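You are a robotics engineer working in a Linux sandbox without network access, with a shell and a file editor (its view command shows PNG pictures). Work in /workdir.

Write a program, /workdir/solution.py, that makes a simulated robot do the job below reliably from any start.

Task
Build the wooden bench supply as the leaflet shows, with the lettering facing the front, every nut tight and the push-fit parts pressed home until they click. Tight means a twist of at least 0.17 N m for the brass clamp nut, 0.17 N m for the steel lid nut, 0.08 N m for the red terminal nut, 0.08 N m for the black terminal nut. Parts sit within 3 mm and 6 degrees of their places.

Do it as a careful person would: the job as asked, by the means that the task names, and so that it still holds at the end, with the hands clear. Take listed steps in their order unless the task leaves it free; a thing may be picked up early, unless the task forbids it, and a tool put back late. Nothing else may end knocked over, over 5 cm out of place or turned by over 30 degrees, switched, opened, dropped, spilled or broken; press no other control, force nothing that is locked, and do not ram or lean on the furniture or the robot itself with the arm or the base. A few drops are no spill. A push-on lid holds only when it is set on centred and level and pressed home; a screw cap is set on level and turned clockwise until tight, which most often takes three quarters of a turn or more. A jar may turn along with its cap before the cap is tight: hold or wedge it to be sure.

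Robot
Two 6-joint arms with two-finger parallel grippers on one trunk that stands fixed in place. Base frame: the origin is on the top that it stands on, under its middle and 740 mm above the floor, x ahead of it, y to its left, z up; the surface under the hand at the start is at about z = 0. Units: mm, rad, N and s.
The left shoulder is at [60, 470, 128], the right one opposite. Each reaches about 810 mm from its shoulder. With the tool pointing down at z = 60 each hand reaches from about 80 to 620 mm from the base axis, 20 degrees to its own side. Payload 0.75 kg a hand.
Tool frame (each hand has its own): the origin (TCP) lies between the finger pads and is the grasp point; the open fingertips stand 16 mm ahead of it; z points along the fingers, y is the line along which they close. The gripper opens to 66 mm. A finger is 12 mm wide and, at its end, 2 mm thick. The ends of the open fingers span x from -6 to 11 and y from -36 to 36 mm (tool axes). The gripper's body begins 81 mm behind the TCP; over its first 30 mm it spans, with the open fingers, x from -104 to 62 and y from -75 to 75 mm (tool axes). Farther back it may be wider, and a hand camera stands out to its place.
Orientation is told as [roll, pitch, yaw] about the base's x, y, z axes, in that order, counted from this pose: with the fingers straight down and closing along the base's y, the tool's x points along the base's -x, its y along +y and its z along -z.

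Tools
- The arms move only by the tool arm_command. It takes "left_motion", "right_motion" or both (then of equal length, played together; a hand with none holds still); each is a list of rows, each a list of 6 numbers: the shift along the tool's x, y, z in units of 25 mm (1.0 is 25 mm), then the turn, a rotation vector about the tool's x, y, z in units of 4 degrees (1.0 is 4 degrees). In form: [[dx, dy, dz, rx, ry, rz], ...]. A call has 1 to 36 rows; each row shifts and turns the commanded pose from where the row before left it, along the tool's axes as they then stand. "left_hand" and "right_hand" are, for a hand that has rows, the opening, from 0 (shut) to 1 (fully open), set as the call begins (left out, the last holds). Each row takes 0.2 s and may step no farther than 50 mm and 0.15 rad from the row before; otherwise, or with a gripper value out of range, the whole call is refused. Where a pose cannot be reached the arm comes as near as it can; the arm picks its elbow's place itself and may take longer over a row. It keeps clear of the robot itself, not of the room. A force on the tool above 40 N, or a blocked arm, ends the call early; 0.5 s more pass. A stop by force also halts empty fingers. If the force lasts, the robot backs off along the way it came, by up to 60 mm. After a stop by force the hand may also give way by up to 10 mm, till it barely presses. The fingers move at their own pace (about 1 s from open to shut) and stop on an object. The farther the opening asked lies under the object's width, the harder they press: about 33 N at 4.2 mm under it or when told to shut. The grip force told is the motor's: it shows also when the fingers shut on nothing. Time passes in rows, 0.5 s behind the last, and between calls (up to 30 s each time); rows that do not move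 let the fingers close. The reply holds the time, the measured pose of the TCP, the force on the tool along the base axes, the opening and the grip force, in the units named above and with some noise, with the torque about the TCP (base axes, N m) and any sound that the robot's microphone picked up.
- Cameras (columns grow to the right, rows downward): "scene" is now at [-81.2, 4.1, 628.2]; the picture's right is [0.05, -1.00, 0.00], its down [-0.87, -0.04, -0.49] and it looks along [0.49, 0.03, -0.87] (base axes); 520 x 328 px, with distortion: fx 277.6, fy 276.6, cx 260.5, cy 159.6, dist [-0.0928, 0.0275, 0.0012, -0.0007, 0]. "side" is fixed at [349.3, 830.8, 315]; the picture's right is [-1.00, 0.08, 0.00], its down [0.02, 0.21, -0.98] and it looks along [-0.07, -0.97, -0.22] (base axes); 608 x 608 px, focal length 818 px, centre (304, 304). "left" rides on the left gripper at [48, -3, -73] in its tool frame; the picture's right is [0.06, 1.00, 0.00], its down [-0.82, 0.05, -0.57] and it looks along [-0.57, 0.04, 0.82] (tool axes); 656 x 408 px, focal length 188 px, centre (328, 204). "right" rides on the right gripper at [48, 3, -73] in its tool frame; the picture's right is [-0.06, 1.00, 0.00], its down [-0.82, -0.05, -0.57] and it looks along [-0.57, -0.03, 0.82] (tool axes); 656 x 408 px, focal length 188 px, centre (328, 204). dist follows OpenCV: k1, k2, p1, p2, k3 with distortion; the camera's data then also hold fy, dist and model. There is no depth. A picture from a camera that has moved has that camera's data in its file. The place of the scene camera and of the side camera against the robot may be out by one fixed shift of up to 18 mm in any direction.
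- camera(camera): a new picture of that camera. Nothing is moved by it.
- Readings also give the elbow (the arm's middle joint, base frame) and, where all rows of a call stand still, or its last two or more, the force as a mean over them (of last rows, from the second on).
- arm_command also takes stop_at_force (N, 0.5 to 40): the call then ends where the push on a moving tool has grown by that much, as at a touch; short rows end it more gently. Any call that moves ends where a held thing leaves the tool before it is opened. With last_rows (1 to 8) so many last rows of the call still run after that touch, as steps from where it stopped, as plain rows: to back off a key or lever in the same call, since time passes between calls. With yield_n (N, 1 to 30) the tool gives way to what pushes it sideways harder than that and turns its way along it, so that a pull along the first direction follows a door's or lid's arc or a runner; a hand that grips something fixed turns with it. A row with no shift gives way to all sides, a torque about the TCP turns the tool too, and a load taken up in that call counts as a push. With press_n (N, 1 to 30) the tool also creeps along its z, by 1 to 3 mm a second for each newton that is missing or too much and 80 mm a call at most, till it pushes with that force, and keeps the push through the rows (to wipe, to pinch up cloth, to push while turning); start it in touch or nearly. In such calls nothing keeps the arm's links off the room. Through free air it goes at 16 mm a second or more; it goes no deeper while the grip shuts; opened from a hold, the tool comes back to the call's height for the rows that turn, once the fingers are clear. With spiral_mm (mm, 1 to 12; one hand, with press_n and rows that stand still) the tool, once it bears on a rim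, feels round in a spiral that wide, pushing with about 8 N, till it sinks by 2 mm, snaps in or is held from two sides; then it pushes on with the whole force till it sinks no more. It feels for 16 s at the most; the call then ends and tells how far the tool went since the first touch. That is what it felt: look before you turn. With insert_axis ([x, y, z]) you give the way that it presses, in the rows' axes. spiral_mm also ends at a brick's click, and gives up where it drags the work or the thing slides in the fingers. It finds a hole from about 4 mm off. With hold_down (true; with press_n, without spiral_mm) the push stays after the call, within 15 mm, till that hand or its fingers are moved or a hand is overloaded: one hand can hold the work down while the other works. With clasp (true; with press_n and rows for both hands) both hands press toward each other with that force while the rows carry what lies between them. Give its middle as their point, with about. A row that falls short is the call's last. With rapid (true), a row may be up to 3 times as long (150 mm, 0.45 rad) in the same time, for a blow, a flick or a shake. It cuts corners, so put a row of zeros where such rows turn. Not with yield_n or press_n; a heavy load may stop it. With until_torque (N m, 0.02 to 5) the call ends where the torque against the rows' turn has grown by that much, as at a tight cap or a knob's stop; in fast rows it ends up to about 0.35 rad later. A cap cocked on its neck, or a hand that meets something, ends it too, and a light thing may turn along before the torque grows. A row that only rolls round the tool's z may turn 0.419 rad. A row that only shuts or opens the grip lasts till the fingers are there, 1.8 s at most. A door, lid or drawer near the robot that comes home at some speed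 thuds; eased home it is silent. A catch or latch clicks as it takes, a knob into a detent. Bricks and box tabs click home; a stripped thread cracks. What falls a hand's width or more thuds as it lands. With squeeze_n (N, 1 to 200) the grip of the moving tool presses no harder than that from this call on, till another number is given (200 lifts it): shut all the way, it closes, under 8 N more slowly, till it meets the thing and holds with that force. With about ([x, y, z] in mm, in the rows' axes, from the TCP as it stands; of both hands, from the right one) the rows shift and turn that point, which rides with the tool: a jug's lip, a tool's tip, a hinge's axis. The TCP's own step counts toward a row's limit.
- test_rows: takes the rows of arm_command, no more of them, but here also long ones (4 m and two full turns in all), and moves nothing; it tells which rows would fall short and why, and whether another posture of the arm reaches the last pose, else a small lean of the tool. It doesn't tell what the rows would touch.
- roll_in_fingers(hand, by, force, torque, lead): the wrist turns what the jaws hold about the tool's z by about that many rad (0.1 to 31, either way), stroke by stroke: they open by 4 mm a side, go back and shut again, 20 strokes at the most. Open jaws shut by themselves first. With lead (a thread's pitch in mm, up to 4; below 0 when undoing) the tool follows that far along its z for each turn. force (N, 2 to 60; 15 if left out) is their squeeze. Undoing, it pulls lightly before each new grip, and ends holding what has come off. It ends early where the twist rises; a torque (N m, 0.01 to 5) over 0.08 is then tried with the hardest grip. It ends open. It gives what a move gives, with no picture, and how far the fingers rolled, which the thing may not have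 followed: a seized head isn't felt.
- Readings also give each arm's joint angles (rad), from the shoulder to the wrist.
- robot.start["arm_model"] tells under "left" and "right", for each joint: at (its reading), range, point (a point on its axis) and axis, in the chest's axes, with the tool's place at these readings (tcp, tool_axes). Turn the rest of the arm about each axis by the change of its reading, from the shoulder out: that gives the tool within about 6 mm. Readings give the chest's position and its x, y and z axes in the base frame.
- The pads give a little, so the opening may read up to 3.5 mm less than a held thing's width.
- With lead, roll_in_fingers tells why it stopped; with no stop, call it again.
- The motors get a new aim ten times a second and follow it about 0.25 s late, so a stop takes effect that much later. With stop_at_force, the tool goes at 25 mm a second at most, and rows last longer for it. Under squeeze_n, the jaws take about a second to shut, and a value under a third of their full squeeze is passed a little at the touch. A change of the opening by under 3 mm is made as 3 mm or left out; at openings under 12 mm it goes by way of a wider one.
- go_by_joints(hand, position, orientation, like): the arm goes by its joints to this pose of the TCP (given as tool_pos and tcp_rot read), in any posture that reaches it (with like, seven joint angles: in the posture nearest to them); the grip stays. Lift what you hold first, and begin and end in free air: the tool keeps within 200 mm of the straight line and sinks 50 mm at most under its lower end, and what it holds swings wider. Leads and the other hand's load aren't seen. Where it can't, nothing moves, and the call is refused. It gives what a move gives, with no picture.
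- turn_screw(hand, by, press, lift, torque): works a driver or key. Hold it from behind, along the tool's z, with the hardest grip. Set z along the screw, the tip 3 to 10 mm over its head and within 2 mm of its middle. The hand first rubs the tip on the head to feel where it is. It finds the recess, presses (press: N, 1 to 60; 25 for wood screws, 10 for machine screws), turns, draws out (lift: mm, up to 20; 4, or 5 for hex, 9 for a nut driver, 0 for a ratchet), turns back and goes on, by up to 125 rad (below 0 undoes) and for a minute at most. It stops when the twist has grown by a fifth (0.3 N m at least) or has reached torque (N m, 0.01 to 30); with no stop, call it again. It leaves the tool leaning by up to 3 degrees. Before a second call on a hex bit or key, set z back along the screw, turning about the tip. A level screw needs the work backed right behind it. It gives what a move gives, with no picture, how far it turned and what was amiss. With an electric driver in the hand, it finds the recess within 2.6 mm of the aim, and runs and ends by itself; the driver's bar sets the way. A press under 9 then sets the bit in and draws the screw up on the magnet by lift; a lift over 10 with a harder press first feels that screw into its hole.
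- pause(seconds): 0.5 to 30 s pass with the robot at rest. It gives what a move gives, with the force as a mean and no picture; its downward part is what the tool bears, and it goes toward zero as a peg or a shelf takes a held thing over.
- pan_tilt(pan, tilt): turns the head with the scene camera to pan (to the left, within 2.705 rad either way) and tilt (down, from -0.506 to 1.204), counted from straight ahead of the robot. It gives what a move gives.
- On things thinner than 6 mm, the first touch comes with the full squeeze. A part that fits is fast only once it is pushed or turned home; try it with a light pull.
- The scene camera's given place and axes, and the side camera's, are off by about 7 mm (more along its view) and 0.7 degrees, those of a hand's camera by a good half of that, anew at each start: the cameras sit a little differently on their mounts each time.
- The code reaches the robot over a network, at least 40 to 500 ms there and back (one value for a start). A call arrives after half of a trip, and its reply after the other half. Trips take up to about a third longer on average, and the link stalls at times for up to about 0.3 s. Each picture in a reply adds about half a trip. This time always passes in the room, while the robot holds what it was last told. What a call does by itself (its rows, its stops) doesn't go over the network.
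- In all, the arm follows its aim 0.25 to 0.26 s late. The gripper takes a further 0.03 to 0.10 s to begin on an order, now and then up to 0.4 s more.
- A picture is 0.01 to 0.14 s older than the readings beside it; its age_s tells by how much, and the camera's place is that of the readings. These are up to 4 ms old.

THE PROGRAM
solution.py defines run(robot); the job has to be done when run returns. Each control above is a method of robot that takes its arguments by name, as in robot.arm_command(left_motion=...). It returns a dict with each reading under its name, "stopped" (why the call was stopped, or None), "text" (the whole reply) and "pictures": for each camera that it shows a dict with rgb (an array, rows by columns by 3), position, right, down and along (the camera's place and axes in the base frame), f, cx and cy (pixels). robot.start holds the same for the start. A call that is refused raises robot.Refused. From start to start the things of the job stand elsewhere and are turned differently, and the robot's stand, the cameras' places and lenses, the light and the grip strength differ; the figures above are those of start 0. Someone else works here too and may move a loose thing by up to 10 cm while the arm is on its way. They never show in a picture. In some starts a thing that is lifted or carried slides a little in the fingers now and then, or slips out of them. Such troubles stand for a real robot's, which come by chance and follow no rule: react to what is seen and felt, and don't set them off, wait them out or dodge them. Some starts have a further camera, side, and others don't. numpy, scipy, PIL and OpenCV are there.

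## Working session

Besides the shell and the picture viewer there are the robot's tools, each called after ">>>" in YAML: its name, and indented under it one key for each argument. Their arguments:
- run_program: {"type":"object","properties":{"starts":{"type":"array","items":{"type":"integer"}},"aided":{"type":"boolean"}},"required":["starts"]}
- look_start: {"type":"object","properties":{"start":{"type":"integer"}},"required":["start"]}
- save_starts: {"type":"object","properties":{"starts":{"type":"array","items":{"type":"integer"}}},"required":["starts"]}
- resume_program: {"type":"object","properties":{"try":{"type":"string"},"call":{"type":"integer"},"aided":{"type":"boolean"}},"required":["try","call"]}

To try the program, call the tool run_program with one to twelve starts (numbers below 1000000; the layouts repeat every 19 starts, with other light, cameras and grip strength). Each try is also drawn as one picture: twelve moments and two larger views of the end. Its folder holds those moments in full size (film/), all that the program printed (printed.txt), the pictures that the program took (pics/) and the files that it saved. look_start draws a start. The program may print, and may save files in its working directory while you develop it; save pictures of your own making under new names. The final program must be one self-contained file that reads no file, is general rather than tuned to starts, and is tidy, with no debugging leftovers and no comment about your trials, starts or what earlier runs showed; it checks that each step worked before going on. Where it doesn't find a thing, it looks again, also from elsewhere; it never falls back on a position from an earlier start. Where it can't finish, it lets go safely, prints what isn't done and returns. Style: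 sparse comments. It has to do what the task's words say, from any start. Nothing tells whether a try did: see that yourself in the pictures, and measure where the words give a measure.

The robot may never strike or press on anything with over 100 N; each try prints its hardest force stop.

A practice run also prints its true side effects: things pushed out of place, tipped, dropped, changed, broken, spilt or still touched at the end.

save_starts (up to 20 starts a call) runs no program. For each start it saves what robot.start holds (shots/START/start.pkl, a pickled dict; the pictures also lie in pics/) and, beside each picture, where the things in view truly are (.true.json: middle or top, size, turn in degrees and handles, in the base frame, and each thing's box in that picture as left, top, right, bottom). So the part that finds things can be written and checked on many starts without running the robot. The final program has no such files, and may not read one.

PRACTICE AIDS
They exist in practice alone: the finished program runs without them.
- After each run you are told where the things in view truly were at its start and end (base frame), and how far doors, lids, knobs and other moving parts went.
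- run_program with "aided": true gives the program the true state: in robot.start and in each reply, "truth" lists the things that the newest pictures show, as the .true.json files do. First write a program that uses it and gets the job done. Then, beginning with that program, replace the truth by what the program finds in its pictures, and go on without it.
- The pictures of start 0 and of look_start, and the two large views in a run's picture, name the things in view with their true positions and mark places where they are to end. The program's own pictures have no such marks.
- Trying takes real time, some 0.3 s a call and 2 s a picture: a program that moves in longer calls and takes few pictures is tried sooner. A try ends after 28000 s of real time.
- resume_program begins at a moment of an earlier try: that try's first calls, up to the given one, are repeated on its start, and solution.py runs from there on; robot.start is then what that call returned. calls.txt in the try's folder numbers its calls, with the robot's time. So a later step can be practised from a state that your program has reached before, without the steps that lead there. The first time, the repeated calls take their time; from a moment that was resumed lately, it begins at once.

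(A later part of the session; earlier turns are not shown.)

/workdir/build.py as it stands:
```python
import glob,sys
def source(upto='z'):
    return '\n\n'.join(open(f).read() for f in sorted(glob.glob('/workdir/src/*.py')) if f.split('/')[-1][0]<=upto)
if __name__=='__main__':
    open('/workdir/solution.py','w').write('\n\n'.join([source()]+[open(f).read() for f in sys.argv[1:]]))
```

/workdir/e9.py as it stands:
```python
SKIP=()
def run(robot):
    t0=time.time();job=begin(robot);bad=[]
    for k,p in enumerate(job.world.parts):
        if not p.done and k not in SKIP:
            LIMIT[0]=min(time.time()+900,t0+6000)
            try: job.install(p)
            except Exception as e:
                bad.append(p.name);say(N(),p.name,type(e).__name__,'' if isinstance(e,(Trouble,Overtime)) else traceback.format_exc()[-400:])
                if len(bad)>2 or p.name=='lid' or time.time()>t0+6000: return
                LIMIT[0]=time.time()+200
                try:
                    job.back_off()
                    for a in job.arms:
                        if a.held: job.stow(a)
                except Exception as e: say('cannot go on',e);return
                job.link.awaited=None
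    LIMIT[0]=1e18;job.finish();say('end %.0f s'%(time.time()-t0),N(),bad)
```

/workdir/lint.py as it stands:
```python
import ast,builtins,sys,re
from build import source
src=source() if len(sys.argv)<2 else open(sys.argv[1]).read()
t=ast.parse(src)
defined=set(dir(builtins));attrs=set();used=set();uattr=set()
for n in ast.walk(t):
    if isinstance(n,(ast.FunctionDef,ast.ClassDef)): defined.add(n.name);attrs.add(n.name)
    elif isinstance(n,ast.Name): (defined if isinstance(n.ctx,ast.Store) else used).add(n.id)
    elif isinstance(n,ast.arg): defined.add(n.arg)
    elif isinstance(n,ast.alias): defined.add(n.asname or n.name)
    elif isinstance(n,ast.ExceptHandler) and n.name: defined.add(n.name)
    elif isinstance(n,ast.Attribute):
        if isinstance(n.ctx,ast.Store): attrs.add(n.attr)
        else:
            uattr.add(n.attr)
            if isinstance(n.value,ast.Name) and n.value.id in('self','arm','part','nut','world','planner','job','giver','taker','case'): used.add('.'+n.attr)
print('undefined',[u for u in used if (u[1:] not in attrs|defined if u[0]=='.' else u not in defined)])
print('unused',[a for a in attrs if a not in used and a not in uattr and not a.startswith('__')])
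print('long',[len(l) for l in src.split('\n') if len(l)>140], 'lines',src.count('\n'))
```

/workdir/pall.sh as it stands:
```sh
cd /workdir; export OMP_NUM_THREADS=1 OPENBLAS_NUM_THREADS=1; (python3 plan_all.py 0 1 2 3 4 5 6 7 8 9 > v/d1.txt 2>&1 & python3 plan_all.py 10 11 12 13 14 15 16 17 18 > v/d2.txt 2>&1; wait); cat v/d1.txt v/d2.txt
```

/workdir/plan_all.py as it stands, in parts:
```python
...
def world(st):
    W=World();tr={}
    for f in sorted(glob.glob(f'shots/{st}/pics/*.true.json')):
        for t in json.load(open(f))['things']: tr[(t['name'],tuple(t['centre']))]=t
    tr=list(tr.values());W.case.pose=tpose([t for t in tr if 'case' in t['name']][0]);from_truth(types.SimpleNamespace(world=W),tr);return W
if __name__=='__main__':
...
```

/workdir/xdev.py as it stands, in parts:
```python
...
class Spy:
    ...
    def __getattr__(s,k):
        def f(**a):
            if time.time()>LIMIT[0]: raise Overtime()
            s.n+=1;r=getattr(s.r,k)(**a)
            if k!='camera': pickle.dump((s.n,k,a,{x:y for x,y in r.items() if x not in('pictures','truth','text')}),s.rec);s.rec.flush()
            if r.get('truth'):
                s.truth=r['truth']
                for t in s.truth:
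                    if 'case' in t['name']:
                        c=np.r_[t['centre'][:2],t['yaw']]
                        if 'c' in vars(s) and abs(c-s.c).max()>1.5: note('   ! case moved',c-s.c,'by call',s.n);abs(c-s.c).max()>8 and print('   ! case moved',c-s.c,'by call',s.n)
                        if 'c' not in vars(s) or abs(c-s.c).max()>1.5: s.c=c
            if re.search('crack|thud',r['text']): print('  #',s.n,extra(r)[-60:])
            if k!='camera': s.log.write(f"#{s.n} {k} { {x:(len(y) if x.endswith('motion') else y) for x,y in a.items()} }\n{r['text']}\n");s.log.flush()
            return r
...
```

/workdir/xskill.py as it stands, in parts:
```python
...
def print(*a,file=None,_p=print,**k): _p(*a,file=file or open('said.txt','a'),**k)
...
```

```bash
cd /workdir; sed -i "s/;from_truth(types.SimpleNamespace(world=W),tr);return W/;W.case_start=W.case.pose;from_truth(types.SimpleNamespace(world=W),tr);return W/" plan_all.py; time bash pall.sh | cut -c1-190
```

```text
0 strain 0 tran:l1 disc:l1 bras:l1 boar:l2 heat:Hl0 capa:Hl0 back:l1 fron:l0 lid:r0 lid :l0 lid :r0 outl:Sr5Ur3l2 volt:r2 swit:Ur3r2 knob:r3 16s
1 strain 0 tran:l0 disc:l8 bras:l2 boar:l1 heat:Hl0 capa:Hl0 back:l0 fron:l0 lid:r1 lid :l0 lid :l0 outl:Sr3Ur3r2 volt:Ul3l2 swit:Ul4l2 knob:r0 76s
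2 strain 30 -> 0 [-28. -21.   0.] tran:r0 disc:l4 bras:Ul0r0 boar:l2 heat:Hl0 capa:Hl0 back:l4 fron:l2 lid:r0 lid :r0 lid :Ur2r0 outl:Ur5r2 volt:r2 swit:Sr2Ul3r2 knob:r1 20s
3 strain 35 -> 0 [-21. -21.  -8.] tran:l0 disc:l1 bras:l0 boar:l1 heat:Hl0 capa:Hl0 back:l1 fron:l0 lid:r2 lid :l0 lid :Ur3r0 outl:Ur5l2 volt:Ur2l2 swit:Sr1Ur2l2 knob:r0 18s
4 strain 23 -> 0 [-14. -21.   0.] tran:r0 disc:l4 bras:Ul0r0 boar:r1 heat:Hl0 capa:Hl0 back:l6 fron:l2 lid:r0 lid :Ul3r0 lid :r0 outl:Ur4r2 volt:r4 swit:Sr4Ur3r2 knob:r0 17s
5 strain 0 tran:l2 disc:l1 bras:l1 boar:l1 heat:Hl0 capa:Hr0 back:l2 fron:l0 lid:r0 lid :l0 lid :r0 outl:Ur4l2 volt:r5 swit:Sl3Ul3r2 knob:l1 23s
6 strain 35 -> 0 [-28. -28.   0.] tran:r0 disc:l5 bras:r0 boar:l3 heat:Hl0 capa:Hl0 back:l6 fron:l2 lid:r0 lid :r1 lid :Ur4r0 outl:Sr3Ur3r2 volt:r2 swit:Ur3r2 knob:r0 17s
7 strain 6 tran:r0 disc:l3 bras:r0 boar:l1 heat:Hl0 capa:Hl0 back:l4 fron:l1 lid:r0 lid :Ul1r0 lid :r0 outl:Ur5r2 volt:r2 swit:Sr2Ur3r2 knob:r2 15s
8 strain 0 tran:r0 disc:l1 bras:r0 boar:l1 heat:Hl0 capa:Hl0 back:l1 fron:l2 lid:r1 lid :r0 lid :r0 outl:Sr6Ur3r2 volt:r3 swit:Ur4l2 knob:r0 15s
9 strain 0 tran:r0 disc:l2 bras:r0 boar:l1 heat:Hl0 capa:Hl0 back:l2 fron:l1 lid:r0 lid :r0 lid :r0 outl:Ur4r2 volt:r2 swit:Ur3r2 knob:r0 23s
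10 strain 8 tran:r1 disc:l3 bras:Ul1r0 boar:Ul4l0 heat:Hl0 capa:Hl0 back:l4 fron:l0 lid:r1 lid :Ul3r0 lid :r0 outl:Ur3r2 volt:r3 swit:Sr2Ur3r2 knob:r0 16s
11 strain 0 tran:l1 disc:l2 bras:r1 boar:l2 heat:Hl0 capa:Hr0 back:l1 fron:l2 lid:r1 lid :l0 lid :r0 outl:Sr5Ur3r2 volt:r3 swit:Sr2Ur3r2 knob:r0 26s
12 strain 37 -> 0 [-21. -21.  -8.] tran:l0 disc:l1 bras:l0 boar:l1 heat:Hl0 capa:Hl0 back:l2 fron:l0 lid:r2 lid :l1 lid :Ur3r0 outl:Ur4l2 volt:Ur4l2 swit:Ur3l2 knob:r0 15s
13 strain 0 tran:l0 disc:l8 bras:l0 boar:l1 heat:Hl0 capa:Hl0 back:l1 fron:l0 lid:r0 lid :l0 lid :r0 outl:Sr4Ur3l2 volt:r2 swit:Ul3r2 knob:r0 73s
14 strain 18 -> 0 [-28.   7.   0.] tran:r0 disc:l2 bras:Ul2r0 boar:l1 heat:Hr0 capa:Hl0 back:l2 fron:l0 lid:r1 lid :Ur1l0 lid :r0 outl:Ur8l3 volt:r2 swit:Sr4Ur3r2 knob:r1 17s
15 strain 9 -> 0 [  0. -14.   0.] tran:l0 disc:l1 bras:l0 boar:l1 heat:Hl0 capa:Hl0 back:l1 fron:l0 lid:r2 lid :l0 lid :r0 outl:Sl4Ul3l2 volt:r4 swit:Ur3l2 knob:r0 17s
16 strain 0 tran:l0 disc:l1 bras:l0 boar:l1 heat:Hr0 capa:Hl0 back:l2 fron:l0 lid:r0 lid :Ul1l0 lid :Ur4r0 outl:Ul6l2 volt:r2 swit:Sr3Ur3r2 knob:r0 20s
17 strain 22 -> 0 [-14. -21.   0.] tran:l0 disc:l1 bras:l0 boar:l1 heat:Sl5Hr0 capa:Hl0 back:l1 fron:l0 lid:r1 lid :l0 lid :Ur4r0 outl:Ul4l2 volt:r3 swit:Ur3r2 knob:r0 18s
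18 strain 36 -> 0 [-28.  -7.  -8.] tran:l0 disc:l2 bras:l0 boar:l1 heat:Hl0 capa:Hl0 back:l2 fron:l0 lid:r2 lid :l0 lid :Ul4r0 outl:Ur3l2 volt:Ur2l2 swit:Ul4r2 knob:r0 32s
real	4m0.278s
user	7m8.547s
sys	0m30.274s
```

```bash
cd /workdir; sed -i 's/time.time()+900,t0+6000/time.time()+1100,t0+6600/; s/time.time()>t0+6000/time.time()>t0+6600/' e9.py; rm -f resume.txt; python3 build.py; python3 lint.py; python3 build.py xdev.py xskill.py e9.py; python3 -c "
exec(open('solution.py').read());print('ok')"; cat said.txt; rm -f said.txt
```

```text
undefined []
unused ['run']
long [] lines 2459
ok
```

>>> run_program:
  starts: [123,124,125,126,128,129,130,131,132,136,138,139]
  aided: true

```text
start 123: the program ran to its end; ended at 2383 s after 1416 calls; force stops 4, the hardest at 50 N; side effects: ws usb is still touched; picture: runs/040_start123/film.png
truly, at the start (base frame, mm): plywood supply case middle [207.0, -68.0, 46.0], turned -84.0 degrees; ring transformer middle [103.0, 79.0, 15.0], turned -63.0 degrees; steel clamp disc middle [179.0, 214.0, 18.0], turned -89.0 degrees; green regulator board middle [123.0, 252.0, 8.0], turned -113.0 degrees; cream front panel middle [390.0, 191.0, 36.0], turned -89.0 degrees; black back panel middle [435.0, 192.0, 36.0], turned -89.0 degrees; plywood supply lid middle [372.0, -276.0, 17.0], turned -177.0 degrees; brass clamp nut middle [205.0, 73.0, 8.0], turned -174.0 degrees; blue smoothing capacitor middle [448.0, 38.0, 11.0], turned 92.0 degrees; finned heat sink middle [349.0, 39.0, 9.0], turned -113.0 degrees; steel lid nut middle [420.0, -48.0, 8.0], turned -125.0 degrees; steel lid nut middle [407.0, -108.0, 8.0], turned -73.0 degrees; black panel voltmeter middle [195.0, -245.0, 12.0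], turned -142.0 degrees; red rocker switch middle [331.0, -127.0, 8.0], turned 117.0 degrees; blue charging outlet middle [257.0, -336.0, 8.0], turned -112.0 degrees; white voltage knob middle [56.0, -216.0, 9.0], turned -131.0 degrees
truly, at the end (base frame, mm): plywood supply case middle [283.0, -93.0, 46.0], turned 25.0 degrees; ring transformer middle [265.0, -56.0, 28.0], turned 22.0 degrees; steel clamp disc middle [265.0, -55.0, 45.0], turned 4.0 degrees; green regulator board middle [298.0, -126.0, 28.0], turned 25.0 degrees; cream front panel middle [317.0, -164.0, 42.0], turned 25.0 degrees; black back panel middle [249.0, -22.0, 42.0], turned 25.0 degrees; plywood supply lid middle [285.0, -92.0, 89.0], turned 26.0 degrees; brass clamp nut middle [265.0, -55.0, 55.0], turned 52.0 degrees; blue smoothing capacitor middle [279.0, -135.0, 35.0], turned 28.0 degrees; finned heat sink middle [320.0, -116.0, 35.0], turned 26.0 degrees; steel lid nut middle [367.0, -276.0, 8.0], turned 163.0 degrees; steel lid nut middle [208.0, -60.0, 86.0], turned -164.0 degrees; black panel voltmeter middle [197.0, -246.0, 12.0], turned -152.0 degrees; red rocker switch middle [428.0, -77.0, 8.0], turned 40.0 degrees; blue charging outlet middle [319.0, 421.0, 182.0], turned 160.0 degrees; white voltage knob middle [56.0, -216.0, 9.0], turned -131.0 degrees
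#1019 lid nut Overtime 
#1199 lid nut Trouble 
#1416 outlet Trouble

start 124: the program ran to its end; ended at 2764 s after 1680 calls; force stops 0; side effects: none; picture: runs/040_start124/film.png
truly, at the start (base frame, mm): plywood supply case middle [295.0, -56.0, 46.0], turned -97.0 degrees; ring transformer middle [230.0, 90.0, 15.0], turned -85.0 degrees; steel clamp disc middle [273.0, 171.0, 18.0], turned -90.0 degrees; green regulator board middle [599.0, 181.0, 8.0], turned 110.0 degrees; cream front panel middle [483.0, 144.0, 36.0], turned -90.0 degrees; black back panel middle [528.0, 144.0, 36.0], turned -90.0 degrees; plywood supply lid middle [411.0, -384.0, 17.0], turned 13.0 degrees; brass clamp nut middle [446.0, 18.0, 8.0], turned -82.0 degrees; blue smoothing capacitor middle [195.0, 233.0, 11.0], turned -38.0 degrees; finned heat sink middle [482.0, 251.0, 9.0], turned -35.0 degrees; steel lid nut middle [507.0, 34.0, 8.0], turned 66.0 degrees; steel lid nut middle [454.0, -214.0, 8.0], turned -163.0 degrees; black panel voltmeter middle [512.0, -94.0, 12.0], turned -14.0 degrees; red rocker switch middle [179.0, -315.0, 8.0], turned -7.0 degrees; blue charging outlet middle [343.0, -232.0, 8.0], turned 48.0 degrees; white voltage knob middle [284.0, -210.0, 9.0], turned -128.0 degrees
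truly, at the end (base frame, mm): plywood supply case middle [283.0, -60.0, 46.0], turned -110.0 degrees; ring transformer middle [322.0, -73.0, 28.0], turned -102.0 degrees; steel clamp disc middle [322.0, -74.0, 45.0], turned -122.0 degrees; green regulator board middle [249.0, -47.0, 28.0], turned -110.0 degrees; cream front panel middle [209.0, -33.0, 42.0], turned -110.0 degrees; black back panel middle [358.0, -86.0, 42.0], turned -110.0 degrees; plywood supply lid middle [283.0, -60.0, 89.0], turned -109.0 degrees; brass clamp nut middle [323.0, -74.0, 55.0], turned 4.0 degrees; blue smoothing capacitor middle [257.0, -27.0, 35.0], turned -109.0 degrees; finned heat sink middle [241.0, -70.0, 35.0], turned -110.0 degrees; steel lid nut middle [360.0, -30.0, 85.0], turned -69.0 degrees; steel lid nut middle [323.0, -131.0, 85.0], turned -25.0 degrees; black panel voltmeter middle [284.0, -22.0, 76.0], turned -109.0 degrees; red rocker switch middle [257.0, -98.0, 78.0], turned -109.0 degrees; blue charging outlet middle [269.0, -64.0, 77.0], turned -110.0 degrees; white voltage knob middle [214.0, -83.0, 89.0], turned -103.0 degrees
#1640 black nut Overtime 
end 4843 s #1680 ['black nut']

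start 125: the program ran to its end; ended at 3963 s after 2118 calls; force stops 0; side effects: ws nut1 is still touched; picture: runs/040_start125/film.png
truly, at the start (base frame, mm): plywood supply case middle [194.0, -85.0, 46.0], turned -70.0 degrees; ring transformer middle [214.0, 277.0, 15.0], turned -62.0 degrees; steel clamp disc middle [173.0, 171.0, 18.0], turned -90.0 degrees; green regulator board middle [494.0, 175.0, 8.0], turned 64.0 degrees; cream front panel middle [383.0, 143.0, 36.0], turned -90.0 degrees; black back panel middle [428.0, 143.0, 36.0], turned -90.0 degrees; plywood supply lid middle [360.0, -334.0, 17.0], turned 16.0 degrees; brass clamp nut middle [227.0, 51.0, 8.0], turned 148.0 degrees; blue smoothing capacitor middle [441.0, -68.0, 11.0], turned 109.0 degrees; finned heat sink middle [78.0, 146.0, 9.0], turned -33.0 degrees; steel lid nut middle [382.0, 0.0, 8.0], turned 33.0 degrees; steel lid nut middle [363.0, -127.0, 8.0], turned 24.0 degrees; black panel voltmeter middle [430.0, -5.0, 12.0], turned 88.0 degrees; red rocker switch middle [353.0, -191.0, 8.0], turned -40.0 degrees; blue charging outlet middle [109.0, -218.0, 8.0], turned -141.0 degrees; white voltage knob middle [330.0, 17.0, 9.0], turned -4.0 degrees
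truly, at the end (base frame, mm): plywood supply case middle [160.0, -88.0, 46.0], turned -84.0 degrees; ring transformer middle [201.0, -84.0, 28.0], turned -110.0 degrees; steel clamp disc middle [202.0, -84.0, 45.0], turned -116.0 degrees; green regulator board middle [124.0, -91.0, 28.0], turned -84.0 degrees; cream front panel middle [372.0, 144.0, 36.0], turned -90.0 degrees; black back panel middle [417.0, 146.0, 36.0], turned -90.0 degrees; plywood supply lid middle [160.0, -88.0, 89.0], turned -84.0 degrees; brass clamp nut middle [202.0, -84.0, 55.0], turned -64.0 degrees; blue smoothing capacitor middle [122.0, -69.0, 35.0], turned -85.0 degrees; finned heat sink middle [127.0, -115.0, 35.0], turned -84.0 degrees; steel lid nut middle [216.0, -28.0, 86.0], turned 142.0 degrees; steel lid nut middle [227.0, -135.0, 85.0], turned 98.0 degrees; black panel voltmeter middle [348.0, 296.0, 12.0], turned 148.0 degrees; red rocker switch middle [353.0, -191.0, 8.0], turned -40.0 degrees; blue charging outlet middle [109.0, -218.0, 8.0], turned -141.0 degrees; white voltage knob middle [330.0, 17.0, 9.0], turned -4.0 degrees
#1214 back panel Trouble 
#1623 front panel Trouble 
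#2118 lid nut Overtime

start 126: the program ran to its end; ended at 2048 s after 994 calls; force stops 0; side effects: none; picture: runs/040_start126/film.png
truly, at the start (base frame, mm): plywood supply case middle [355.0, 52.0, 46.0], turned -95.0 degrees; ring transformer middle [215.0, 128.0, 15.0], turned -78.0 degrees; steel clamp disc middle [272.0, 311.0, 18.0], turned -90.0 degrees; green regulator board middle [175.0, 240.0, 8.0], turned 118.0 degrees; cream front panel middle [482.0, 282.0, 36.0], turned -90.0 degrees; black back panel middle [527.0, 282.0, 36.0], turned -90.0 degrees; plywood supply lid middle [397.0, -172.0, 17.0], turned -86.0 degrees; brass clamp nut middle [286.0, 176.0, 8.0], turned -108.0 degrees; blue smoothing capacitor middle [622.0, 215.0, 11.0], turned 120.0 degrees; finned heat sink middle [593.0, 279.0, 9.0], turned 32.0 degrees; steel lid nut middle [487.0, 88.0, 8.0], turned -67.0 degrees; steel lid nut middle [514.0, -16.0, 8.0], turned 62.0 degrees; black panel voltmeter middle [123.0, -283.0, 12.0], turned 179.0 degrees; red rocker switch middle [480.0, -307.0, 8.0], turned -128.0 degrees; blue charging outlet middle [327.0, -294.0, 8.0], turned 77.0 degrees; white voltage knob middle [81.0, -128.0, 9.0], turned 51.0 degrees
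truly, at the end (base frame, mm): plywood supply case middle [331.0, 44.0, 46.0], turned -108.0 degrees; ring transformer middle [370.0, 30.0, 28.0], turned -109.0 degrees; steel clamp disc middle [318.0, 2.0, 14.0], turned -93.0 degrees; green regulator board middle [296.0, 55.0, 29.0], turned -109.0 degrees; cream front panel middle [482.0, 282.0, 36.0], turned -90.0 degrees; black back panel middle [527.0, 282.0, 36.0], turned -90.0 degrees; plywood supply lid middle [397.0, -172.0, 17.0], turned -86.0 degrees; brass clamp nut middle [370.0, 31.0, 55.0], turned 68.0 degrees; blue smoothing capacitor middle [622.0, 215.0, 11.0], turned 120.0 degrees; finned heat sink middle [593.0, 279.0, 9.0], turned 32.0 degrees; steel lid nut middle [487.0, 88.0, 8.0], turned -67.0 degrees; steel lid nut middle [514.0, -16.0, 8.0], turned 62.0 degrees; black panel voltmeter middle [123.0, -283.0, 12.0], turned 179.0 degrees; red rocker switch middle [480.0, -307.0, 8.0], turned -128.0 degrees; blue charging outlet middle [327.0, -294.0, 8.0], turned 77.0 degrees; white voltage knob middle [81.0, -128.0, 9.0], turned 51.0 degrees
#439 disc Trouble 
#899 heat sink Trouble 
#994 capacitor Trouble

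start 128: the program ran to its end; ended at 3007 s after 1678 calls; force stops 0; side effects: none; picture: runs/040_start128/film.png
truly, at the start (base frame, mm): plywood supply case middle [319.0, -47.0, 46.0], turned -89.0 degrees; ring transformer middle [92.0, 65.0, 15.0], turned 101.0 degrees; steel clamp disc middle [278.0, 173.0, 18.0], turned -88.0 degrees; green regulator board middle [366.0, 157.0, 24.0], turned 171.0 degrees; cream front panel middle [489.0, 153.0, 36.0], turned -88.0 degrees; black back panel middle [534.0, 155.0, 36.0], turned -88.0 degrees; plywood supply lid middle [415.0, -243.0, 17.0], turned 95.0 degrees; brass clamp nut middle [320.0, 57.0, 8.0], turned -89.0 degrees; blue smoothing capacitor middle [331.0, 247.0, 11.0], turned 72.0 degrees; finned heat sink middle [507.0, -22.0, 9.0], turned 131.0 degrees; steel lid nut middle [447.0, -23.0, 8.0], turned -66.0 degrees; steel lid nut middle [496.0, -111.0, 8.0], turned 19.0 degrees; black panel voltmeter middle [444.0, -387.0, 12.0], turned 152.0 degrees; red rocker switch middle [177.0, -116.0, 8.0], turned 163.0 degrees; blue charging outlet middle [257.0, -192.0, 8.0], turned -30.0 degrees; white voltage knob middle [220.0, -431.0, 9.0], turned -85.0 degrees
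truly, at the end (base frame, mm): plywood supply case middle [323.0, -26.0, 46.0], turned -86.0 degrees; ring transformer middle [365.0, -23.0, 28.0], turned 89.0 degrees; steel clamp disc middle [365.0, -22.0, 45.0], turned -91.0 degrees; green regulator board middle [287.0, -28.0, 28.0], turned -86.0 degrees; cream front panel middle [244.0, -31.0, 42.0], turned -86.0 degrees; black back panel middle [402.0, -20.0, 42.0], turned -86.0 degrees; plywood supply lid middle [323.0, -26.0, 89.0], turned -86.0 degrees; brass clamp nut middle [365.0, -23.0, 55.0], turned -107.0 degrees; blue smoothing capacitor middle [285.0, -6.0, 35.0], turned -88.0 degrees; finned heat sink middle [289.0, -52.0, 35.0], turned -86.0 degrees; steel lid nut middle [381.0, 33.0, 85.0], turned 145.0 degrees; steel lid nut middle [389.0, -75.0, 86.0], turned 124.0 degrees; black panel voltmeter middle [308.0, 9.0, 76.0], turned -86.0 degrees; red rocker switch middle [314.0, -71.0, 78.0], turned -86.0 degrees; blue charging outlet middle [311.0, -35.0, 77.0], turned 94.0 degrees; white voltage knob middle [268.0, -74.0, 89.0], turned -36.0 degrees
end 4870 s #1678 []

start 129: the program ran to its end; ended at 1714 s after 1007 calls; force stops 9, the hardest at 53 N; side effects: ws front is still touched; picture: runs/040_start129/film.png
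truly, at the start (base frame, mm): plywood supply case middle [312.0, 49.0, 46.0], turned -96.0 degrees; ring transformer middle [168.0, 66.0, 15.0], turned -78.0 degrees; steel clamp disc middle [289.0, 277.0, 18.0], turned -87.0 degrees; green regulator board middle [292.0, 350.0, 8.0], turned -21.0 degrees; cream front panel middle [500.0, 259.0, 36.0], turned -87.0 degrees; black back panel middle [545.0, 261.0, 36.0], turned -87.0 degrees; plywood supply lid middle [473.0, -217.0, 17.0], turned -92.0 degrees; brass clamp nut middle [348.0, 161.0, 8.0], turned -90.0 degrees; blue smoothing capacitor middle [386.0, 356.0, 11.0], turned 0.0 degrees; finned heat sink middle [184.0, 217.0, 9.0], turned 138.0 degrees; steel lid nut middle [452.0, 107.0, 8.0], turned 39.0 degrees; steel lid nut middle [442.0, -104.0, 8.0], turned 21.0 degrees; black panel voltmeter middle [233.0, -336.0, 12.0], turned 21.0 degrees; red rocker switch middle [299.0, -223.0, 8.0], turned -180.0 degrees; blue charging outlet middle [173.0, -14.0, 8.0], turned 120.0 degrees; white voltage knob middle [332.0, -146.0, 9.0], turned 87.0 degrees
truly, at the end (base frame, mm): plywood supply case middle [199.0, 306.0, 54.0], turned 124.0 degrees; ring transformer middle [167.0, 284.0, 32.0], turned 151.0 degrees; steel clamp disc middle [165.0, 283.0, 49.0], turned 122.0 degrees; green regulator board middle [230.0, 328.0, 40.0], turned 124.0 degrees; cream front panel middle [505.0, 258.0, 52.0], turned -87.0 degrees; black back panel middle [134.0, 261.0, 52.0], turned -56.0 degrees; plywood supply lid middle [473.0, -217.0, 17.0], turned -92.0 degrees; brass clamp nut middle [164.0, 282.0, 58.0], turned -59.0 degrees; blue smoothing capacitor middle [242.0, 309.0, 47.0], turned 123.0 degrees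; finned heat sink middle [216.0, 347.0, 47.0], turned 125.0 degrees; steel lid nut middle [251.0, 335.0, 8.0], turned 56.0 degrees; steel lid nut middle [442.0, -104.0, 8.0], turned 21.0 degrees; black panel voltmeter middle [233.0, -336.0, 12.0], turned 21.0 degrees; red rocker switch middle [299.0, -223.0, 8.0], turned -180.0 degrees; blue charging outlet middle [173.0, -14.0, 8.0], turned 120.0 degrees; white voltage knob middle [332.0, -146.0, 9.0], turned 87.0 degrees
#821 back panel Trouble 
#995 front panel Trouble 
cannot go on the front panel did not get down to the table

start 130: the program ran to its end; ended at 1524 s after 969 calls; force stops 0; side effects: ws sink is still touched; picture: runs/040_start130/film.png
truly, at the start (base frame, mm): plywood supply case middle [296.0, -12.0, 46.0], turned -88.0 degrees; ring transformer middle [148.0, 286.0, 15.0], turned -91.0 degrees; steel clamp disc middle [223.0, 221.0, 18.0], turned -90.0 degrees; green regulator board middle [553.0, 250.0, 8.0], turned 43.0 degrees; cream front panel middle [433.0, 194.0, 36.0], turned -90.0 degrees; black back panel middle [478.0, 194.0, 36.0], turned -90.0 degrees; plywood supply lid middle [384.0, -369.0, 17.0], turned -107.0 degrees; brass clamp nut middle [308.0, 103.0, 8.0], turned -83.0 degrees; blue smoothing capacitor middle [337.0, 175.0, 17.0], turned 70.0 degrees; finned heat sink middle [308.0, -143.0, 9.0], turned 106.0 degrees; steel lid nut middle [443.0, 28.0, 8.0], turned -139.0 degrees; steel lid nut middle [415.0, -27.0, 8.0], turned -109.0 degrees; black panel voltmeter middle [441.0, -123.0, 12.0], turned 162.0 degrees; red rocker switch middle [74.0, -68.0, 8.0], turned -76.0 degrees; blue charging outlet middle [134.0, -81.0, 8.0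], turned -152.0 degrees; white voltage knob middle [306.0, -198.0, 9.0], turned -67.0 degrees
truly, at the end (base frame, mm): plywood supply case middle [387.0, -29.0, 46.0], turned 47.0 degrees; ring transformer middle [356.0, 0.0, 28.0], turned 49.0 degrees; steel clamp disc middle [356.0, -1.0, 45.0], turned 41.0 degrees; green regulator board middle [279.0, 419.0, 8.0], turned 90.0 degrees; cream front panel middle [433.0, 194.0, 36.0], turned -90.0 degrees; black back panel middle [478.0, 194.0, 36.0], turned -90.0 degrees; plywood supply lid middle [384.0, -369.0, 17.0], turned -107.0 degrees; brass clamp nut middle [356.0, 0.0, 55.0], turned -140.0 degrees; blue smoothing capacitor middle [337.0, 175.0, 17.0], turned 70.0 degrees; finned heat sink middle [332.0, 418.0, 181.0], turned -111.0 degrees; steel lid nut middle [451.0, 49.0, 8.0], turned -157.0 degrees; steel lid nut middle [416.0, 70.0, 8.0], turned 85.0 degrees; black panel voltmeter middle [496.0, -85.0, 12.0], turned 164.0 degrees; red rocker switch middle [74.0, -68.0, 8.0], turned -76.0 degrees; blue charging outlet middle [134.0, -81.0, 8.0], turned -152.0 degrees; white voltage knob middle [306.0, -198.0, 9.0], turned -67.0 degrees
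#406 brass nut Trouble 
#598 board Trouble 
#969 heat sink Trouble

start 131: the program ran to its end; ended at 2227 s after 1396 calls; force stops 80, the hardest at 47 N; side effects: none; picture: runs/040_start131/film.png
truly, at the start (base frame, mm): plywood supply case middle [326.0, 30.0, 46.0], turned -81.0 degrees; ring transformer middle [218.0, 173.0, 15.0], turned -109.0 degrees; steel clamp disc middle [273.0, 271.0, 18.0], turned -90.0 degrees; green regulator board middle [329.0, 364.0, 8.0], turned 136.0 degrees; cream front panel middle [483.0, 244.0, 36.0], turned -90.0 degrees; black back panel middle [528.0, 244.0, 36.0], turned -90.0 degrees; plywood supply lid middle [443.0, -164.0, 17.0], turned -90.0 degrees; brass clamp nut middle [376.0, 149.0, 8.0], turned -88.0 degrees; blue smoothing capacitor middle [398.0, 322.0, 11.0], turned 95.0 degrees; finned heat sink middle [451.0, 230.0, 15.0], turned -5.0 degrees; steel lid nut middle [462.0, 109.0, 8.0], turned 24.0 degrees; steel lid nut middle [525.0, -16.0, 8.0], turned 62.0 degrees; black panel voltmeter middle [279.0, -326.0, 12.0], turned 149.0 degrees; red rocker switch middle [219.0, -162.0, 8.0], turned -31.0 degrees; blue charging outlet middle [529.0, 41.0, 8.0], turned -127.0 degrees; white voltage knob middle [112.0, -218.0, 9.0], turned 31.0 degrees
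truly, at the end (base frame, mm): plywood supply case middle [340.0, 30.0, 46.0], turned 57.0 degrees; ring transformer middle [305.0, 53.0, 28.0], turned 20.0 degrees; steel clamp disc middle [304.0, 53.0, 45.0], turned 37.0 degrees; green regulator board middle [102.0, 131.0, 8.0], turned 177.0 degrees; cream front panel middle [483.0, 244.0, 36.0], turned -90.0 degrees; black back panel middle [528.0, 244.0, 36.0], turned -90.0 degrees; plywood supply lid middle [491.0, -225.0, 17.0], turned -126.0 degrees; brass clamp nut middle [305.0, 53.0, 55.0], turned -172.0 degrees; blue smoothing capacitor middle [41.0, 213.0, 11.0], turned -98.0 degrees; finned heat sink middle [20.0, -73.0, 9.0], turned 126.0 degrees; steel lid nut middle [462.0, 109.0, 8.0], turned 24.0 degrees; steel lid nut middle [543.0, 6.0, 8.0], turned -23.0 degrees; black panel voltmeter middle [279.0, -326.0, 12.0], turned 149.0 degrees; red rocker switch middle [219.0, -162.0, 8.0], turned -31.0 degrees; blue charging outlet middle [538.0, 63.0, 8.0], turned -152.0 degrees; white voltage knob middle [112.0, -218.0, 9.0], turned 31.0 degrees
#898 board Overtime 
#1111 heat sink Trouble 
#1396 capacitor Trouble

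start 132: the program ran to its end; ended at 1359 s after 786 calls; force stops 12, the hardest at 61 N; side effects: none; picture: runs/040_start132/film.png
truly, at the start (base frame, mm): plywood supply case middle [355.0, 16.0, 46.0], turned -79.0 degrees; ring transformer middle [195.0, 177.0, 15.0], turned -118.0 degrees; steel clamp disc middle [273.0, 271.0, 18.0], turned -90.0 degrees; green regulator board middle [261.0, 292.0, 25.0], turned 109.0 degrees; cream front panel middle [483.0, 244.0, 36.0], turned -90.0 degrees; black back panel middle [528.0, 244.0, 36.0], turned -90.0 degrees; plywood supply lid middle [469.0, -188.0, 17.0], turned 84.0 degrees; brass clamp nut middle [208.0, 81.0, 8.0], turned -129.0 degrees; blue smoothing capacitor middle [512.0, 130.0, 11.0], turned -38.0 degrees; finned heat sink middle [396.0, 341.0, 9.0], turned -80.0 degrees; steel lid nut middle [412.0, 143.0, 8.0], turned -87.0 degrees; steel lid nut middle [531.0, 39.0, 8.0], turned 138.0 degrees; black panel voltmeter middle [223.0, -325.0, 12.0], turned 169.0 degrees; red rocker switch middle [171.0, -228.0, 8.0], turned -104.0 degrees; blue charging outlet middle [150.0, -164.0, 8.0], turned 65.0 degrees; white voltage knob middle [499.0, -313.0, 9.0], turned -27.0 degrees
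truly, at the end (base frame, mm): plywood supply case middle [211.0, 189.0, 48.0], turned -144.0 degrees; ring transformer middle [235.0, 155.0, 29.0], turned 173.0 degrees; steel clamp disc middle [219.0, 313.0, 2.0], turned -124.0 degrees; green regulator board middle [222.0, 338.0, 10.0], turned 74.0 degrees; cream front panel middle [487.0, 249.0, 36.0], turned -95.0 degrees; black back panel middle [532.0, 245.0, 36.0], turned -95.0 degrees; plywood supply lid middle [474.0, -192.0, 17.0], turned 82.0 degrees; brass clamp nut middle [236.0, 155.0, 56.0], turned -61.0 degrees; blue smoothing capacitor middle [512.0, 130.0, 11.0], turned -38.0 degrees; finned heat sink middle [396.0, 341.0, 9.0], turned -80.0 degrees; steel lid nut middle [412.0, 143.0, 8.0], turned -87.0 degrees; steel lid nut middle [531.0, 39.0, 8.0], turned 138.0 degrees; black panel voltmeter middle [223.0, -325.0, 12.0], turned 169.0 degrees; red rocker switch middle [171.0, -228.0, 8.0], turned -104.0 degrees; blue charging outlet middle [150.0, -164.0, 8.0], turned 65.0 degrees; white voltage knob middle [499.0, -313.0, 9.0], turned -27.0 degrees
#321 disc Trouble 
#603 brass nut Trouble 
#786 board Trouble

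start 136: the program ran to its end; ended at 3150 s after 1775 calls; force stops 0; side effects: none; picture: runs/040_start136/film.png
truly, at the start (base frame, mm): plywood supply case middle [335.0, 50.0, 46.0], turned -85.0 degrees; ring transformer middle [188.0, 87.0, 15.0], turned -100.0 degrees; steel clamp disc middle [277.0, 308.0, 18.0], turned -92.0 degrees; green regulator board middle [177.0, 235.0, 8.0], turned -12.0 degrees; cream front panel middle [486.0, 273.0, 36.0], turned -92.0 degrees; black back panel middle [531.0, 272.0, 36.0], turned -92.0 degrees; plywood supply lid middle [399.0, -144.0, 17.0], turned -91.0 degrees; brass clamp nut middle [297.0, 169.0, 8.0], turned -73.0 degrees; blue smoothing capacitor middle [443.0, 207.0, 15.0], turned -26.0 degrees; finned heat sink middle [208.0, 170.0, 9.0], turned -89.0 degrees; steel lid nut middle [463.0, 124.0, 8.0], turned -54.0 degrees; steel lid nut middle [485.0, 0.0, 8.0], turned -89.0 degrees; black panel voltmeter middle [269.0, -382.0, 12.0], turned 164.0 degrees; red rocker switch middle [246.0, -128.0, 8.0], turned -122.0 degrees; blue charging outlet middle [264.0, -264.0, 8.0], turned -74.0 degrees; white voltage knob middle [362.0, -305.0, 9.0], turned 52.0 degrees
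truly, at the end (base frame, mm): plywood supply case middle [306.0, 91.0, 46.0], turned -130.0 degrees; ring transformer middle [338.0, 64.0, 28.0], turned -173.0 degrees; steel clamp disc middle [338.0, 64.0, 45.0], turned -166.0 degrees; green regulator board middle [279.0, 114.0, 28.0], turned -130.0 degrees; cream front panel middle [246.0, 142.0, 42.0], turned -131.0 degrees; black back panel middle [366.0, 40.0, 42.0], turned -131.0 degrees; plywood supply lid middle [307.0, 91.0, 89.0], turned -130.0 degrees; brass clamp nut middle [338.0, 64.0, 55.0], turned 17.0 degrees; blue smoothing capacitor middle [293.0, 131.0, 35.0], turned -130.0 degrees; finned heat sink middle [264.0, 96.0, 35.0], turned -130.0 degrees; steel lid nut middle [389.0, 92.0, 86.0], turned 139.0 degrees; steel lid nut middle [318.0, 10.0, 85.0], turned 5.0 degrees; black panel voltmeter middle [321.0, 127.0, 76.0], turned -131.0 degrees; red rocker switch middle [269.0, 66.0, 78.0], turned -130.0 degrees; blue charging outlet middle [293.0, 93.0, 77.0], turned -131.0 degrees; white voltage knob middle [234.0, 96.0, 89.0], turned 101.0 degrees
#1227 lid nut Trouble 
end 4966 s #1775 ['lid nut']

start 138: the program ran to its end; ended at 2880 s after 1561 calls; force stops 0; side effects: none; picture: runs/040_start138/film.png
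truly, at the start (base frame, mm): plywood supply case middle [266.0, -36.0, 46.0], turned -88.0 degrees; ring transformer middle [121.0, 315.0, 15.0], turned -114.0 degrees; steel clamp disc middle [235.0, 213.0, 18.0], turned -91.0 degrees; green regulator board middle [125.0, 198.0, 8.0], turned -2.0 degrees; cream front panel middle [445.0, 181.0, 36.0], turned -91.0 degrees; black back panel middle [490.0, 180.0, 36.0], turned -91.0 degrees; plywood supply lid middle [396.0, -236.0, 17.0], turned -91.0 degrees; brass clamp nut middle [345.0, 82.0, 8.0], turned -170.0 degrees; blue smoothing capacitor middle [483.0, -25.0, 11.0], turned -45.0 degrees; finned heat sink middle [387.0, 287.0, 9.0], turned 76.0 degrees; steel lid nut middle [458.0, 61.0, 8.0], turned 24.0 degrees; steel lid nut middle [434.0, -91.0, 8.0], turned 120.0 degrees; black panel voltmeter middle [160.0, -356.0, 12.0], turned 1.0 degrees; red rocker switch middle [132.0, -79.0, 8.0], turned -154.0 degrees; blue charging outlet middle [256.0, -358.0, 8.0], turned 1.0 degrees; white voltage knob middle [426.0, 15.0, 9.0], turned -159.0 degrees
truly, at the end (base frame, mm): plywood supply case middle [258.0, -7.0, 46.0], turned -110.0 degrees; ring transformer middle [297.0, -22.0, 28.0], turned 119.0 degrees; steel clamp disc middle [297.0, -21.0, 45.0], turned -115.0 degrees; green regulator board middle [224.0, 5.0, 28.0], turned -110.0 degrees; cream front panel middle [183.0, 19.0, 42.0], turned -110.0 degrees; black back panel middle [332.0, -34.0, 42.0], turned -110.0 degrees; plywood supply lid middle [258.0, -7.0, 89.0], turned -110.0 degrees; brass clamp nut middle [297.0, -22.0, 55.0], turned -25.0 degrees; blue smoothing capacitor middle [231.0, 25.0, 35.0], turned -111.0 degrees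; finned heat sink middle [215.0, -18.0, 35.0], turned -110.0 degrees; steel lid nut middle [298.0, -79.0, 86.0], turned -158.0 degrees; steel lid nut middle [334.0, 22.0, 86.0], turned -88.0 degrees; black panel voltmeter middle [259.0, 31.0, 76.0], turned -110.0 degrees; red rocker switch middle [231.0, -44.0, 78.0], turned -110.0 degrees; blue charging outlet middle [244.0, -10.0, 77.0], turned 69.0 degrees; white voltage knob middle [188.0, -28.0, 89.0], turned 166.0 degrees
end 4486 s #1561 []

start 139: the program ran to its end; ended at 3301 s after 1637 calls; force stops 0; side effects: none; picture: runs/040_start139/film.png
truly, at the start (base frame, mm): plywood supply case middle [355.0, -65.0, 46.0], turned -95.0 degrees; ring transformer middle [182.0, 78.0, 15.0], turned -131.0 degrees; steel clamp disc middle [268.0, 190.0, 18.0], turned -91.0 degrees; green regulator board middle [424.0, 268.0, 11.0], turned -97.0 degrees; cream front panel middle [478.0, 159.0, 36.0], turned -91.0 degrees; black back panel middle [523.0, 158.0, 36.0], turned -91.0 degrees; plywood supply lid middle [385.0, -293.0, 17.0], turned -179.0 degrees; brass clamp nut middle [229.0, -16.0, 8.0], turned -72.0 degrees; blue smoothing capacitor middle [293.0, 259.0, 11.0], turned -127.0 degrees; finned heat sink middle [273.0, 104.0, 9.0], turned -40.0 degrees; steel lid nut middle [484.0, -79.0, 8.0], turned 9.0 degrees; steel lid nut middle [531.0, -51.0, 8.0], turned -76.0 degrees; black panel voltmeter middle [148.0, -199.0, 12.0], turned 113.0 degrees; red rocker switch middle [437.0, -441.0, 8.0], turned 96.0 degrees; blue charging outlet middle [239.0, -245.0, 8.0], turned -151.0 degrees; white voltage knob middle [89.0, -215.0, 9.0], turned 84.0 degrees
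truly, at the end (base frame, mm): plywood supply case middle [336.0, -76.0, 46.0], turned -126.0 degrees; ring transformer middle [370.0, -101.0, 28.0], turned -179.0 degrees; steel clamp disc middle [370.0, -100.0, 45.0], turned 93.0 degrees; green regulator board middle [307.0, -55.0, 28.0], turned -126.0 degrees; cream front panel middle [272.0, -29.0, 42.0], turned -126.0 degrees; black back panel middle [400.0, -122.0, 42.0], turned 54.0 degrees; plywood supply lid middle [336.0, -76.0, 89.0], turned -126.0 degrees; brass clamp nut middle [370.0, -101.0, 55.0], turned 54.0 degrees; blue smoothing capacitor middle [320.0, -38.0, 35.0], turned -126.0 degrees; finned heat sink middle [293.0, -75.0, 35.0], turned -126.0 degrees; steel lid nut middle [354.0, -156.0, 85.0], turned -5.0 degrees; steel lid nut middle [418.0, -69.0, 85.0], turned 46.0 degrees; black panel voltmeter middle [348.0, -40.0, 76.0], turned -125.0 degrees; red rocker switch middle [301.0, -105.0, 78.0], turned -126.0 degrees; blue charging outlet middle [322.0, -75.0, 77.0], turned -126.0 degrees; white voltage knob middle [264.0, -78.0, 89.0], turned 63.0 degrees
end 4894 s #1637 []
```

```bash
cd /workdir; for r in runs/040*; do echo "== ${r#*_}"; grep -h "case moved" $r/notes.txt | sed 's/  */ /g; s/ ! case moved//; s/by call/@/' | awk '{printf "%s; ",$0}' | cut -c1-420; echo; grep -h "brass nut\|disc  " $r/sum.txt | cut -c1-90 | head -4; done
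```

```text
== start123
 [-2. -1. -1.] @ 138;  [ 0. -1. -3.] @ 334;  [-2. 0. -1.] @ 336;  [ 0. 2. -2.] @ 337;  [-1. 2. -2.] @ 607;  [-1. 1. -2.] @ 781;  [ 1. -2. -2.] @ 830;  [-2. -3. 1.] @ 834;  [-1. 2. 1.] @ 836;  [ 0. -2. -1.] @ 865;  [-9. -5. 4.] @ 866;  [ 1. -2. -1.] @ 917;  [-3. -4. 0.] @ 923;  [-1. -2. -1.] @ 934;  [-6. -5. 1.] @ 939;  [-7. -7. 3.] @ 941;  [-3. -2. 0.] @ 942;  [ 1. -2. -1.] @ 946;  [ 0. 1. -2.] @ 977;  [126. 54. 145.

#208 disc  true -0 1 -0 yaw - tilt 0 168s press1
#340 brass nut  true 0 0 -0 yaw - tilt 0 389s stroke9
== start124
 [ 0. -2. 0.] @ 151;  [ 0. 0. -2.] @ 360;  [ 0. 6. -8.] @ 374;  [ 3. 5. -8.] @ 375;  [ 0. 0. -2.] @ 749;  [ 0. -2. -1.] @ 910;  [-1. -2. -1.] @ 1146;  [-2. -1. 1.] @ 1387;  [-2. -1. 2.] @ 1436;  [-2. 0. 1.] @ 1445;  [-3. -2. 2.] @ 1455;  [ 1. -2. 1.] @ 1469;  [-1. 2. -1.] @ 1474;  [-2. -1. 0.] @ 1487;  [1. 2. 0.] @ 1500;  [ 0. 2. -2.] @ 1508;  [-4. 0. 1.] @ 1510;  [-1. -2. 1.] @ 1530;  [ 0. -2. 2.] @ 1547;  [ 0. -2. 

#201 disc  true 1 -1 -0 yaw - tilt 0 73s
#378 brass nut  true 0 0 -0 yaw - tilt 0 426s fetch2 put_down1 stroke9
== start125
 [-1. 3. 1.] @ 135;  [0. 2. 1.] @ 163;  [-1. 3. 1.] @ 166;  [-2. 2. 1.] @ 220;  [-1. 2. 1.] @ 330;  [2. 0. 0.] @ 435;  [ 2. -1. 0.] @ 436;  [2. 0. 0.] @ 439;  [-4. 1. -2.] @ 446;  [-4. 1. 3.] @ 866;  [2. 1. 3.] @ 894;  [-4. 8. -1.] @ 899;  [-1. 0. -2.] @ 1764;  [0. 2. 0.] @ 1779;  [-2. -3. 1.] @ 1871;  [-3. -3. -3.] @ 1916;  [-3. -5. -3.] @ 1940;  [-2. -1. -1.] @ 1951;  [-1. -1. -2.] @ 1984;  [-1. -2. -1.] @ 1988;  [

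#266 disc  true 0 1 -0 yaw - tilt 0 80s
#373 brass nut  true 1 1 -0 yaw - tilt 0 343s stroke9
== start126
 [-17. -19. -6.] @ 116;  [-1. 2. 0.] @ 159;  [ 0. -3. 1.] @ 181;  [ 0. 1. -2.] @ 363;  [ 1. 1. -3.] @ 402;  [-1. 1. -2.] @ 541;  [0. 5. 1.] @ 547;  [-1. 4. 1.] @ 549;  [-1. 3. -1.] @ 568;  [ 0. 3. -2.] @ 570;  [ 6. 2. -3.] @ 574;  [ 2. 6. -7.] @ 606;  [ 0. 1. -2.] @ 607;  [ 1. 3. -3.] @ 608;  [ 1. 4. -4.] @ 623;  [-12. -10. 12.] @ 638;  [ -2. -12. 7.] @ 835; 

#574 brass nut TROUBLE the brass nut slipped out of the fingers
#626 brass nut  true 0 -1 -0 yaw - tilt 0 527s fetch2 probe7 find6 stroke13
== start128
 [-15. 10. 1.] @ 115;  [-2. 2. -3.] @ 381;  [-1. 1. -2.] @ 383;  [-3. 1. -2.] @ 386;  [-1. -2. 0.] @ 388;  [-3. 5. 0.] @ 542;  [0. 2. 1.] @ 916;  [ 18. -12. 22.] @ 918;  [1. 3. 2.] @ 920;  [0. 2. 1.] @ 932;  [ 14. 9. -12.] @ 959;  [ 0. -1. -2.] @ 1166;  [-2. -1. -1.] @ 1182;  [-2. 2. -2.] @ 1444; 

#241 disc  true -2 -1 -0 yaw - tilt 0 167s fetch2 find1 probe2
#424 brass nut  true 0 0 -0 yaw - tilt 0 524s fetch2 put_down1 stroke12
== start129
 [ 1. 2. -2.] @ 289;  [ 0. 2. -2.] @ 299;  [ 2. -1. 0.] @ 361;  [-2. 0. 0.] @ 363;  [ 3. -1. 0.] @ 369;  [-2. 0. 0.] @ 371;  [-2. 2. 0.] @ 377;  [-2. 2. 1.] @ 593;  [117. 14. 178.] @ 595;  [-3. 7. 1.] @ 596;  [-125. 281. -99.] @ 598;  [ 23. -307. -80.] @ 614;  [-3. 2. 0.] @ 618;  [-2. 1. 0.] @ 619;  [-5. 0. -2.] @ 620;  [-12. 4. 0.] @ 627;  [ -1. -21. -4.] @ 759;  [ 5. 4. -5.] @ 760;  [-6. -5. 5.] @ 766;  [-6. -8. 1.

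#191 disc  true 0 1 -0 yaw - tilt 0 75s
#302 brass nut  true -0 -0 -0 yaw - tilt 0 326s stroke9
== start130
 [ 1. -2. -1.] @ 218;  [ 90. -15. 136.] @ 276; 

#190 disc  true 1 -0 -0 yaw - tilt 0 88s
#289 brass nut TROUBLE the case was not seen where it had been
#308 brass nut TROUBLE the case was not seen where it had been
#327 brass nut TROUBLE the case was not seen where it had been
== start131
 [ -1. -14. 1.] @ 112;  [-3. 4. 2.] @ 150;  [-1. 2. 1.] @ 154;  [-3. 4. 2.] @ 169;  [ 2. -13. -1.] @ 197;  [-3. 4. 2.] @ 239;  [ 1. -2. -1.] @ 281;  [-2. -1. 2.] @ 302;  [ 3. -8. 0.] @ 360;  [-2. 0. 0.] @ 461;  [-2. 1. -1.] @ 463;  [102. 16. 144.] @ 466;  [ 1. -2. -1.] @ 505;  [-2. 0. 0.] @ 843;  [-2. 2. 1.] @ 844;  [-3. -2. -1.] @ 847;  [-5. 1. 0.] @ 859;  [-59. -10. -38.] @ 901;  [-1. 2. 0.] @ 1160;  [11. 5. 1.] @ 

#342 disc  true 0 -0 -0 yaw - tilt 0 87s
#478 brass nut TROUBLE the case was not seen where it had been
#521 brass nut  true -1 -0 -0 yaw - tilt 0 442s stroke9 find_case1
== start132
 [-24. -3. -6.] @ 113;  [-2. 2. 1.] @ 157;  [-2. 0. 1.] @ 257;  [ 0. 1. -4.] @ 281;  [-3. 3. -1.] @ 418;  [ 43. -44. 48.] @ 420;  [ 4. -1. -1.] @ 422;  [-4. 3. -2.] @ 423;  [-2. 5. -3.] @ 453;  [-46. 8. -11.] @ 455;  [-229. 95. -1.] @ 458;  [2. 0. 0.] @ 464;  [-1. 9. -2.] @ 469;  [-6. -3. 6.] @ 470;  [2. 1. 0.] @ 621;  [ 1. -2. -1.] @ 623;  [-2. 2. -1.] @ 664;  [141. -67. -75.] @ 665;  [-30. -31. 28.] @ 701;  [-4. -9

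#432 brass nut TROUBLE the case was not seen where it had been
#455 brass nut TROUBLE the left arm was stopped on its way
#470 brass nut TROUBLE the brass nut slipped out of the fingers
#527 brass nut TROUBLE the brass nut was not found
== start136
 [ 2. -18. -6.] @ 113;  [-1. 2. 1.] @ 169;  [-2. -2. 1.] @ 170;  [-2. -3. 2.] @ 224;  [-1. 7. -6.] @ 333;  [ 0. 3. -4.] @ 334;  [-1. 5. -5.] @ 335;  [ 2. 3. -4.] @ 336;  [ 0. 3. -3.] @ 347;  [-2. 7. -4.] @ 404;  [0. 2. 1.] @ 918;  [2. 1. 1.] @ 953;  [-5. -3. -4.] @ 967;  [-1. -2. -1.] @ 999;  [-2. 0. -1.] @ 1000;  [6. 3. 3.] @ 1027;  [-3. -3. -2.] @ 1122;  [-3. -4. -3.] @ 1150;  [-8. 19. -7.] @ 1182;  [-10. 19. -3.] 

#208 disc  true -0 0 -0 yaw - tilt 0 92s
#350 brass nut  true -0 -1 -0 yaw - tilt 0 406s stroke9
== start138
 [ 0. -2. -1.] @ 170;  [-1. 3. -3.] @ 371;  [ 0. 4. -5.] @ 372;  [ 2. 4. -6.] @ 373;  [ 0. 3. -3.] @ 381;  [-1. 2. -1.] @ 575;  [-2. 1. 0.] @ 580;  [-2. 0. 0.] @ 583;  [2. 1. 0.] @ 587;  [-1. 2. 1.] @ 596;  [-2. 2. 0.] @ 600;  [-1. 2. 0.] @ 631;  [-2. 2. 0.] @ 632;  [-1. -2. -1.] @ 634;  [ 2. 0. -1.] @ 636;  [2. 2. 0.] @ 866;  [ 2. 5. -1.] @ 867;  [-2. 1. -1.] @ 1030;  [-1. -2. -1.] @ 1272;  [0. 2. 0.] @ 1374;  [-2. 

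#235 disc  true 1 -0 -0 yaw - tilt 0 156s
#255 brass nut TROUBLE the brass nut slipped out of the fingers
#384 brass nut  true 1 -0 -0 yaw - tilt 0 401s fetch2 find1 stroke9
== start139
 [-10. -18. -5.] @ 113;  [-10. -7. 1.] @ 199;  [ 0. 0. -2.] @ 335;  [ 1. 5. -7.] @ 348;  [ 1. 5. -8.] @ 349;  [ 3. 4. -6.] @ 350;  [ 0. 1. -2.] @ 360;  [ 1. -2. 0.] @ 411;  [ 2. -1. -1.] @ 997;  [-2. 0. 0.] @ 1009;  [-2. 0. -2.] @ 1145;  [-2. 0. 2.] @ 1386;  [ 0. 2. -1.] @ 1392; 

#242 disc  true -0 -1 -0 yaw - tilt 0 127s
#364 brass nut  true 0 0 -0 yaw - tilt 0 413s stroke9
```

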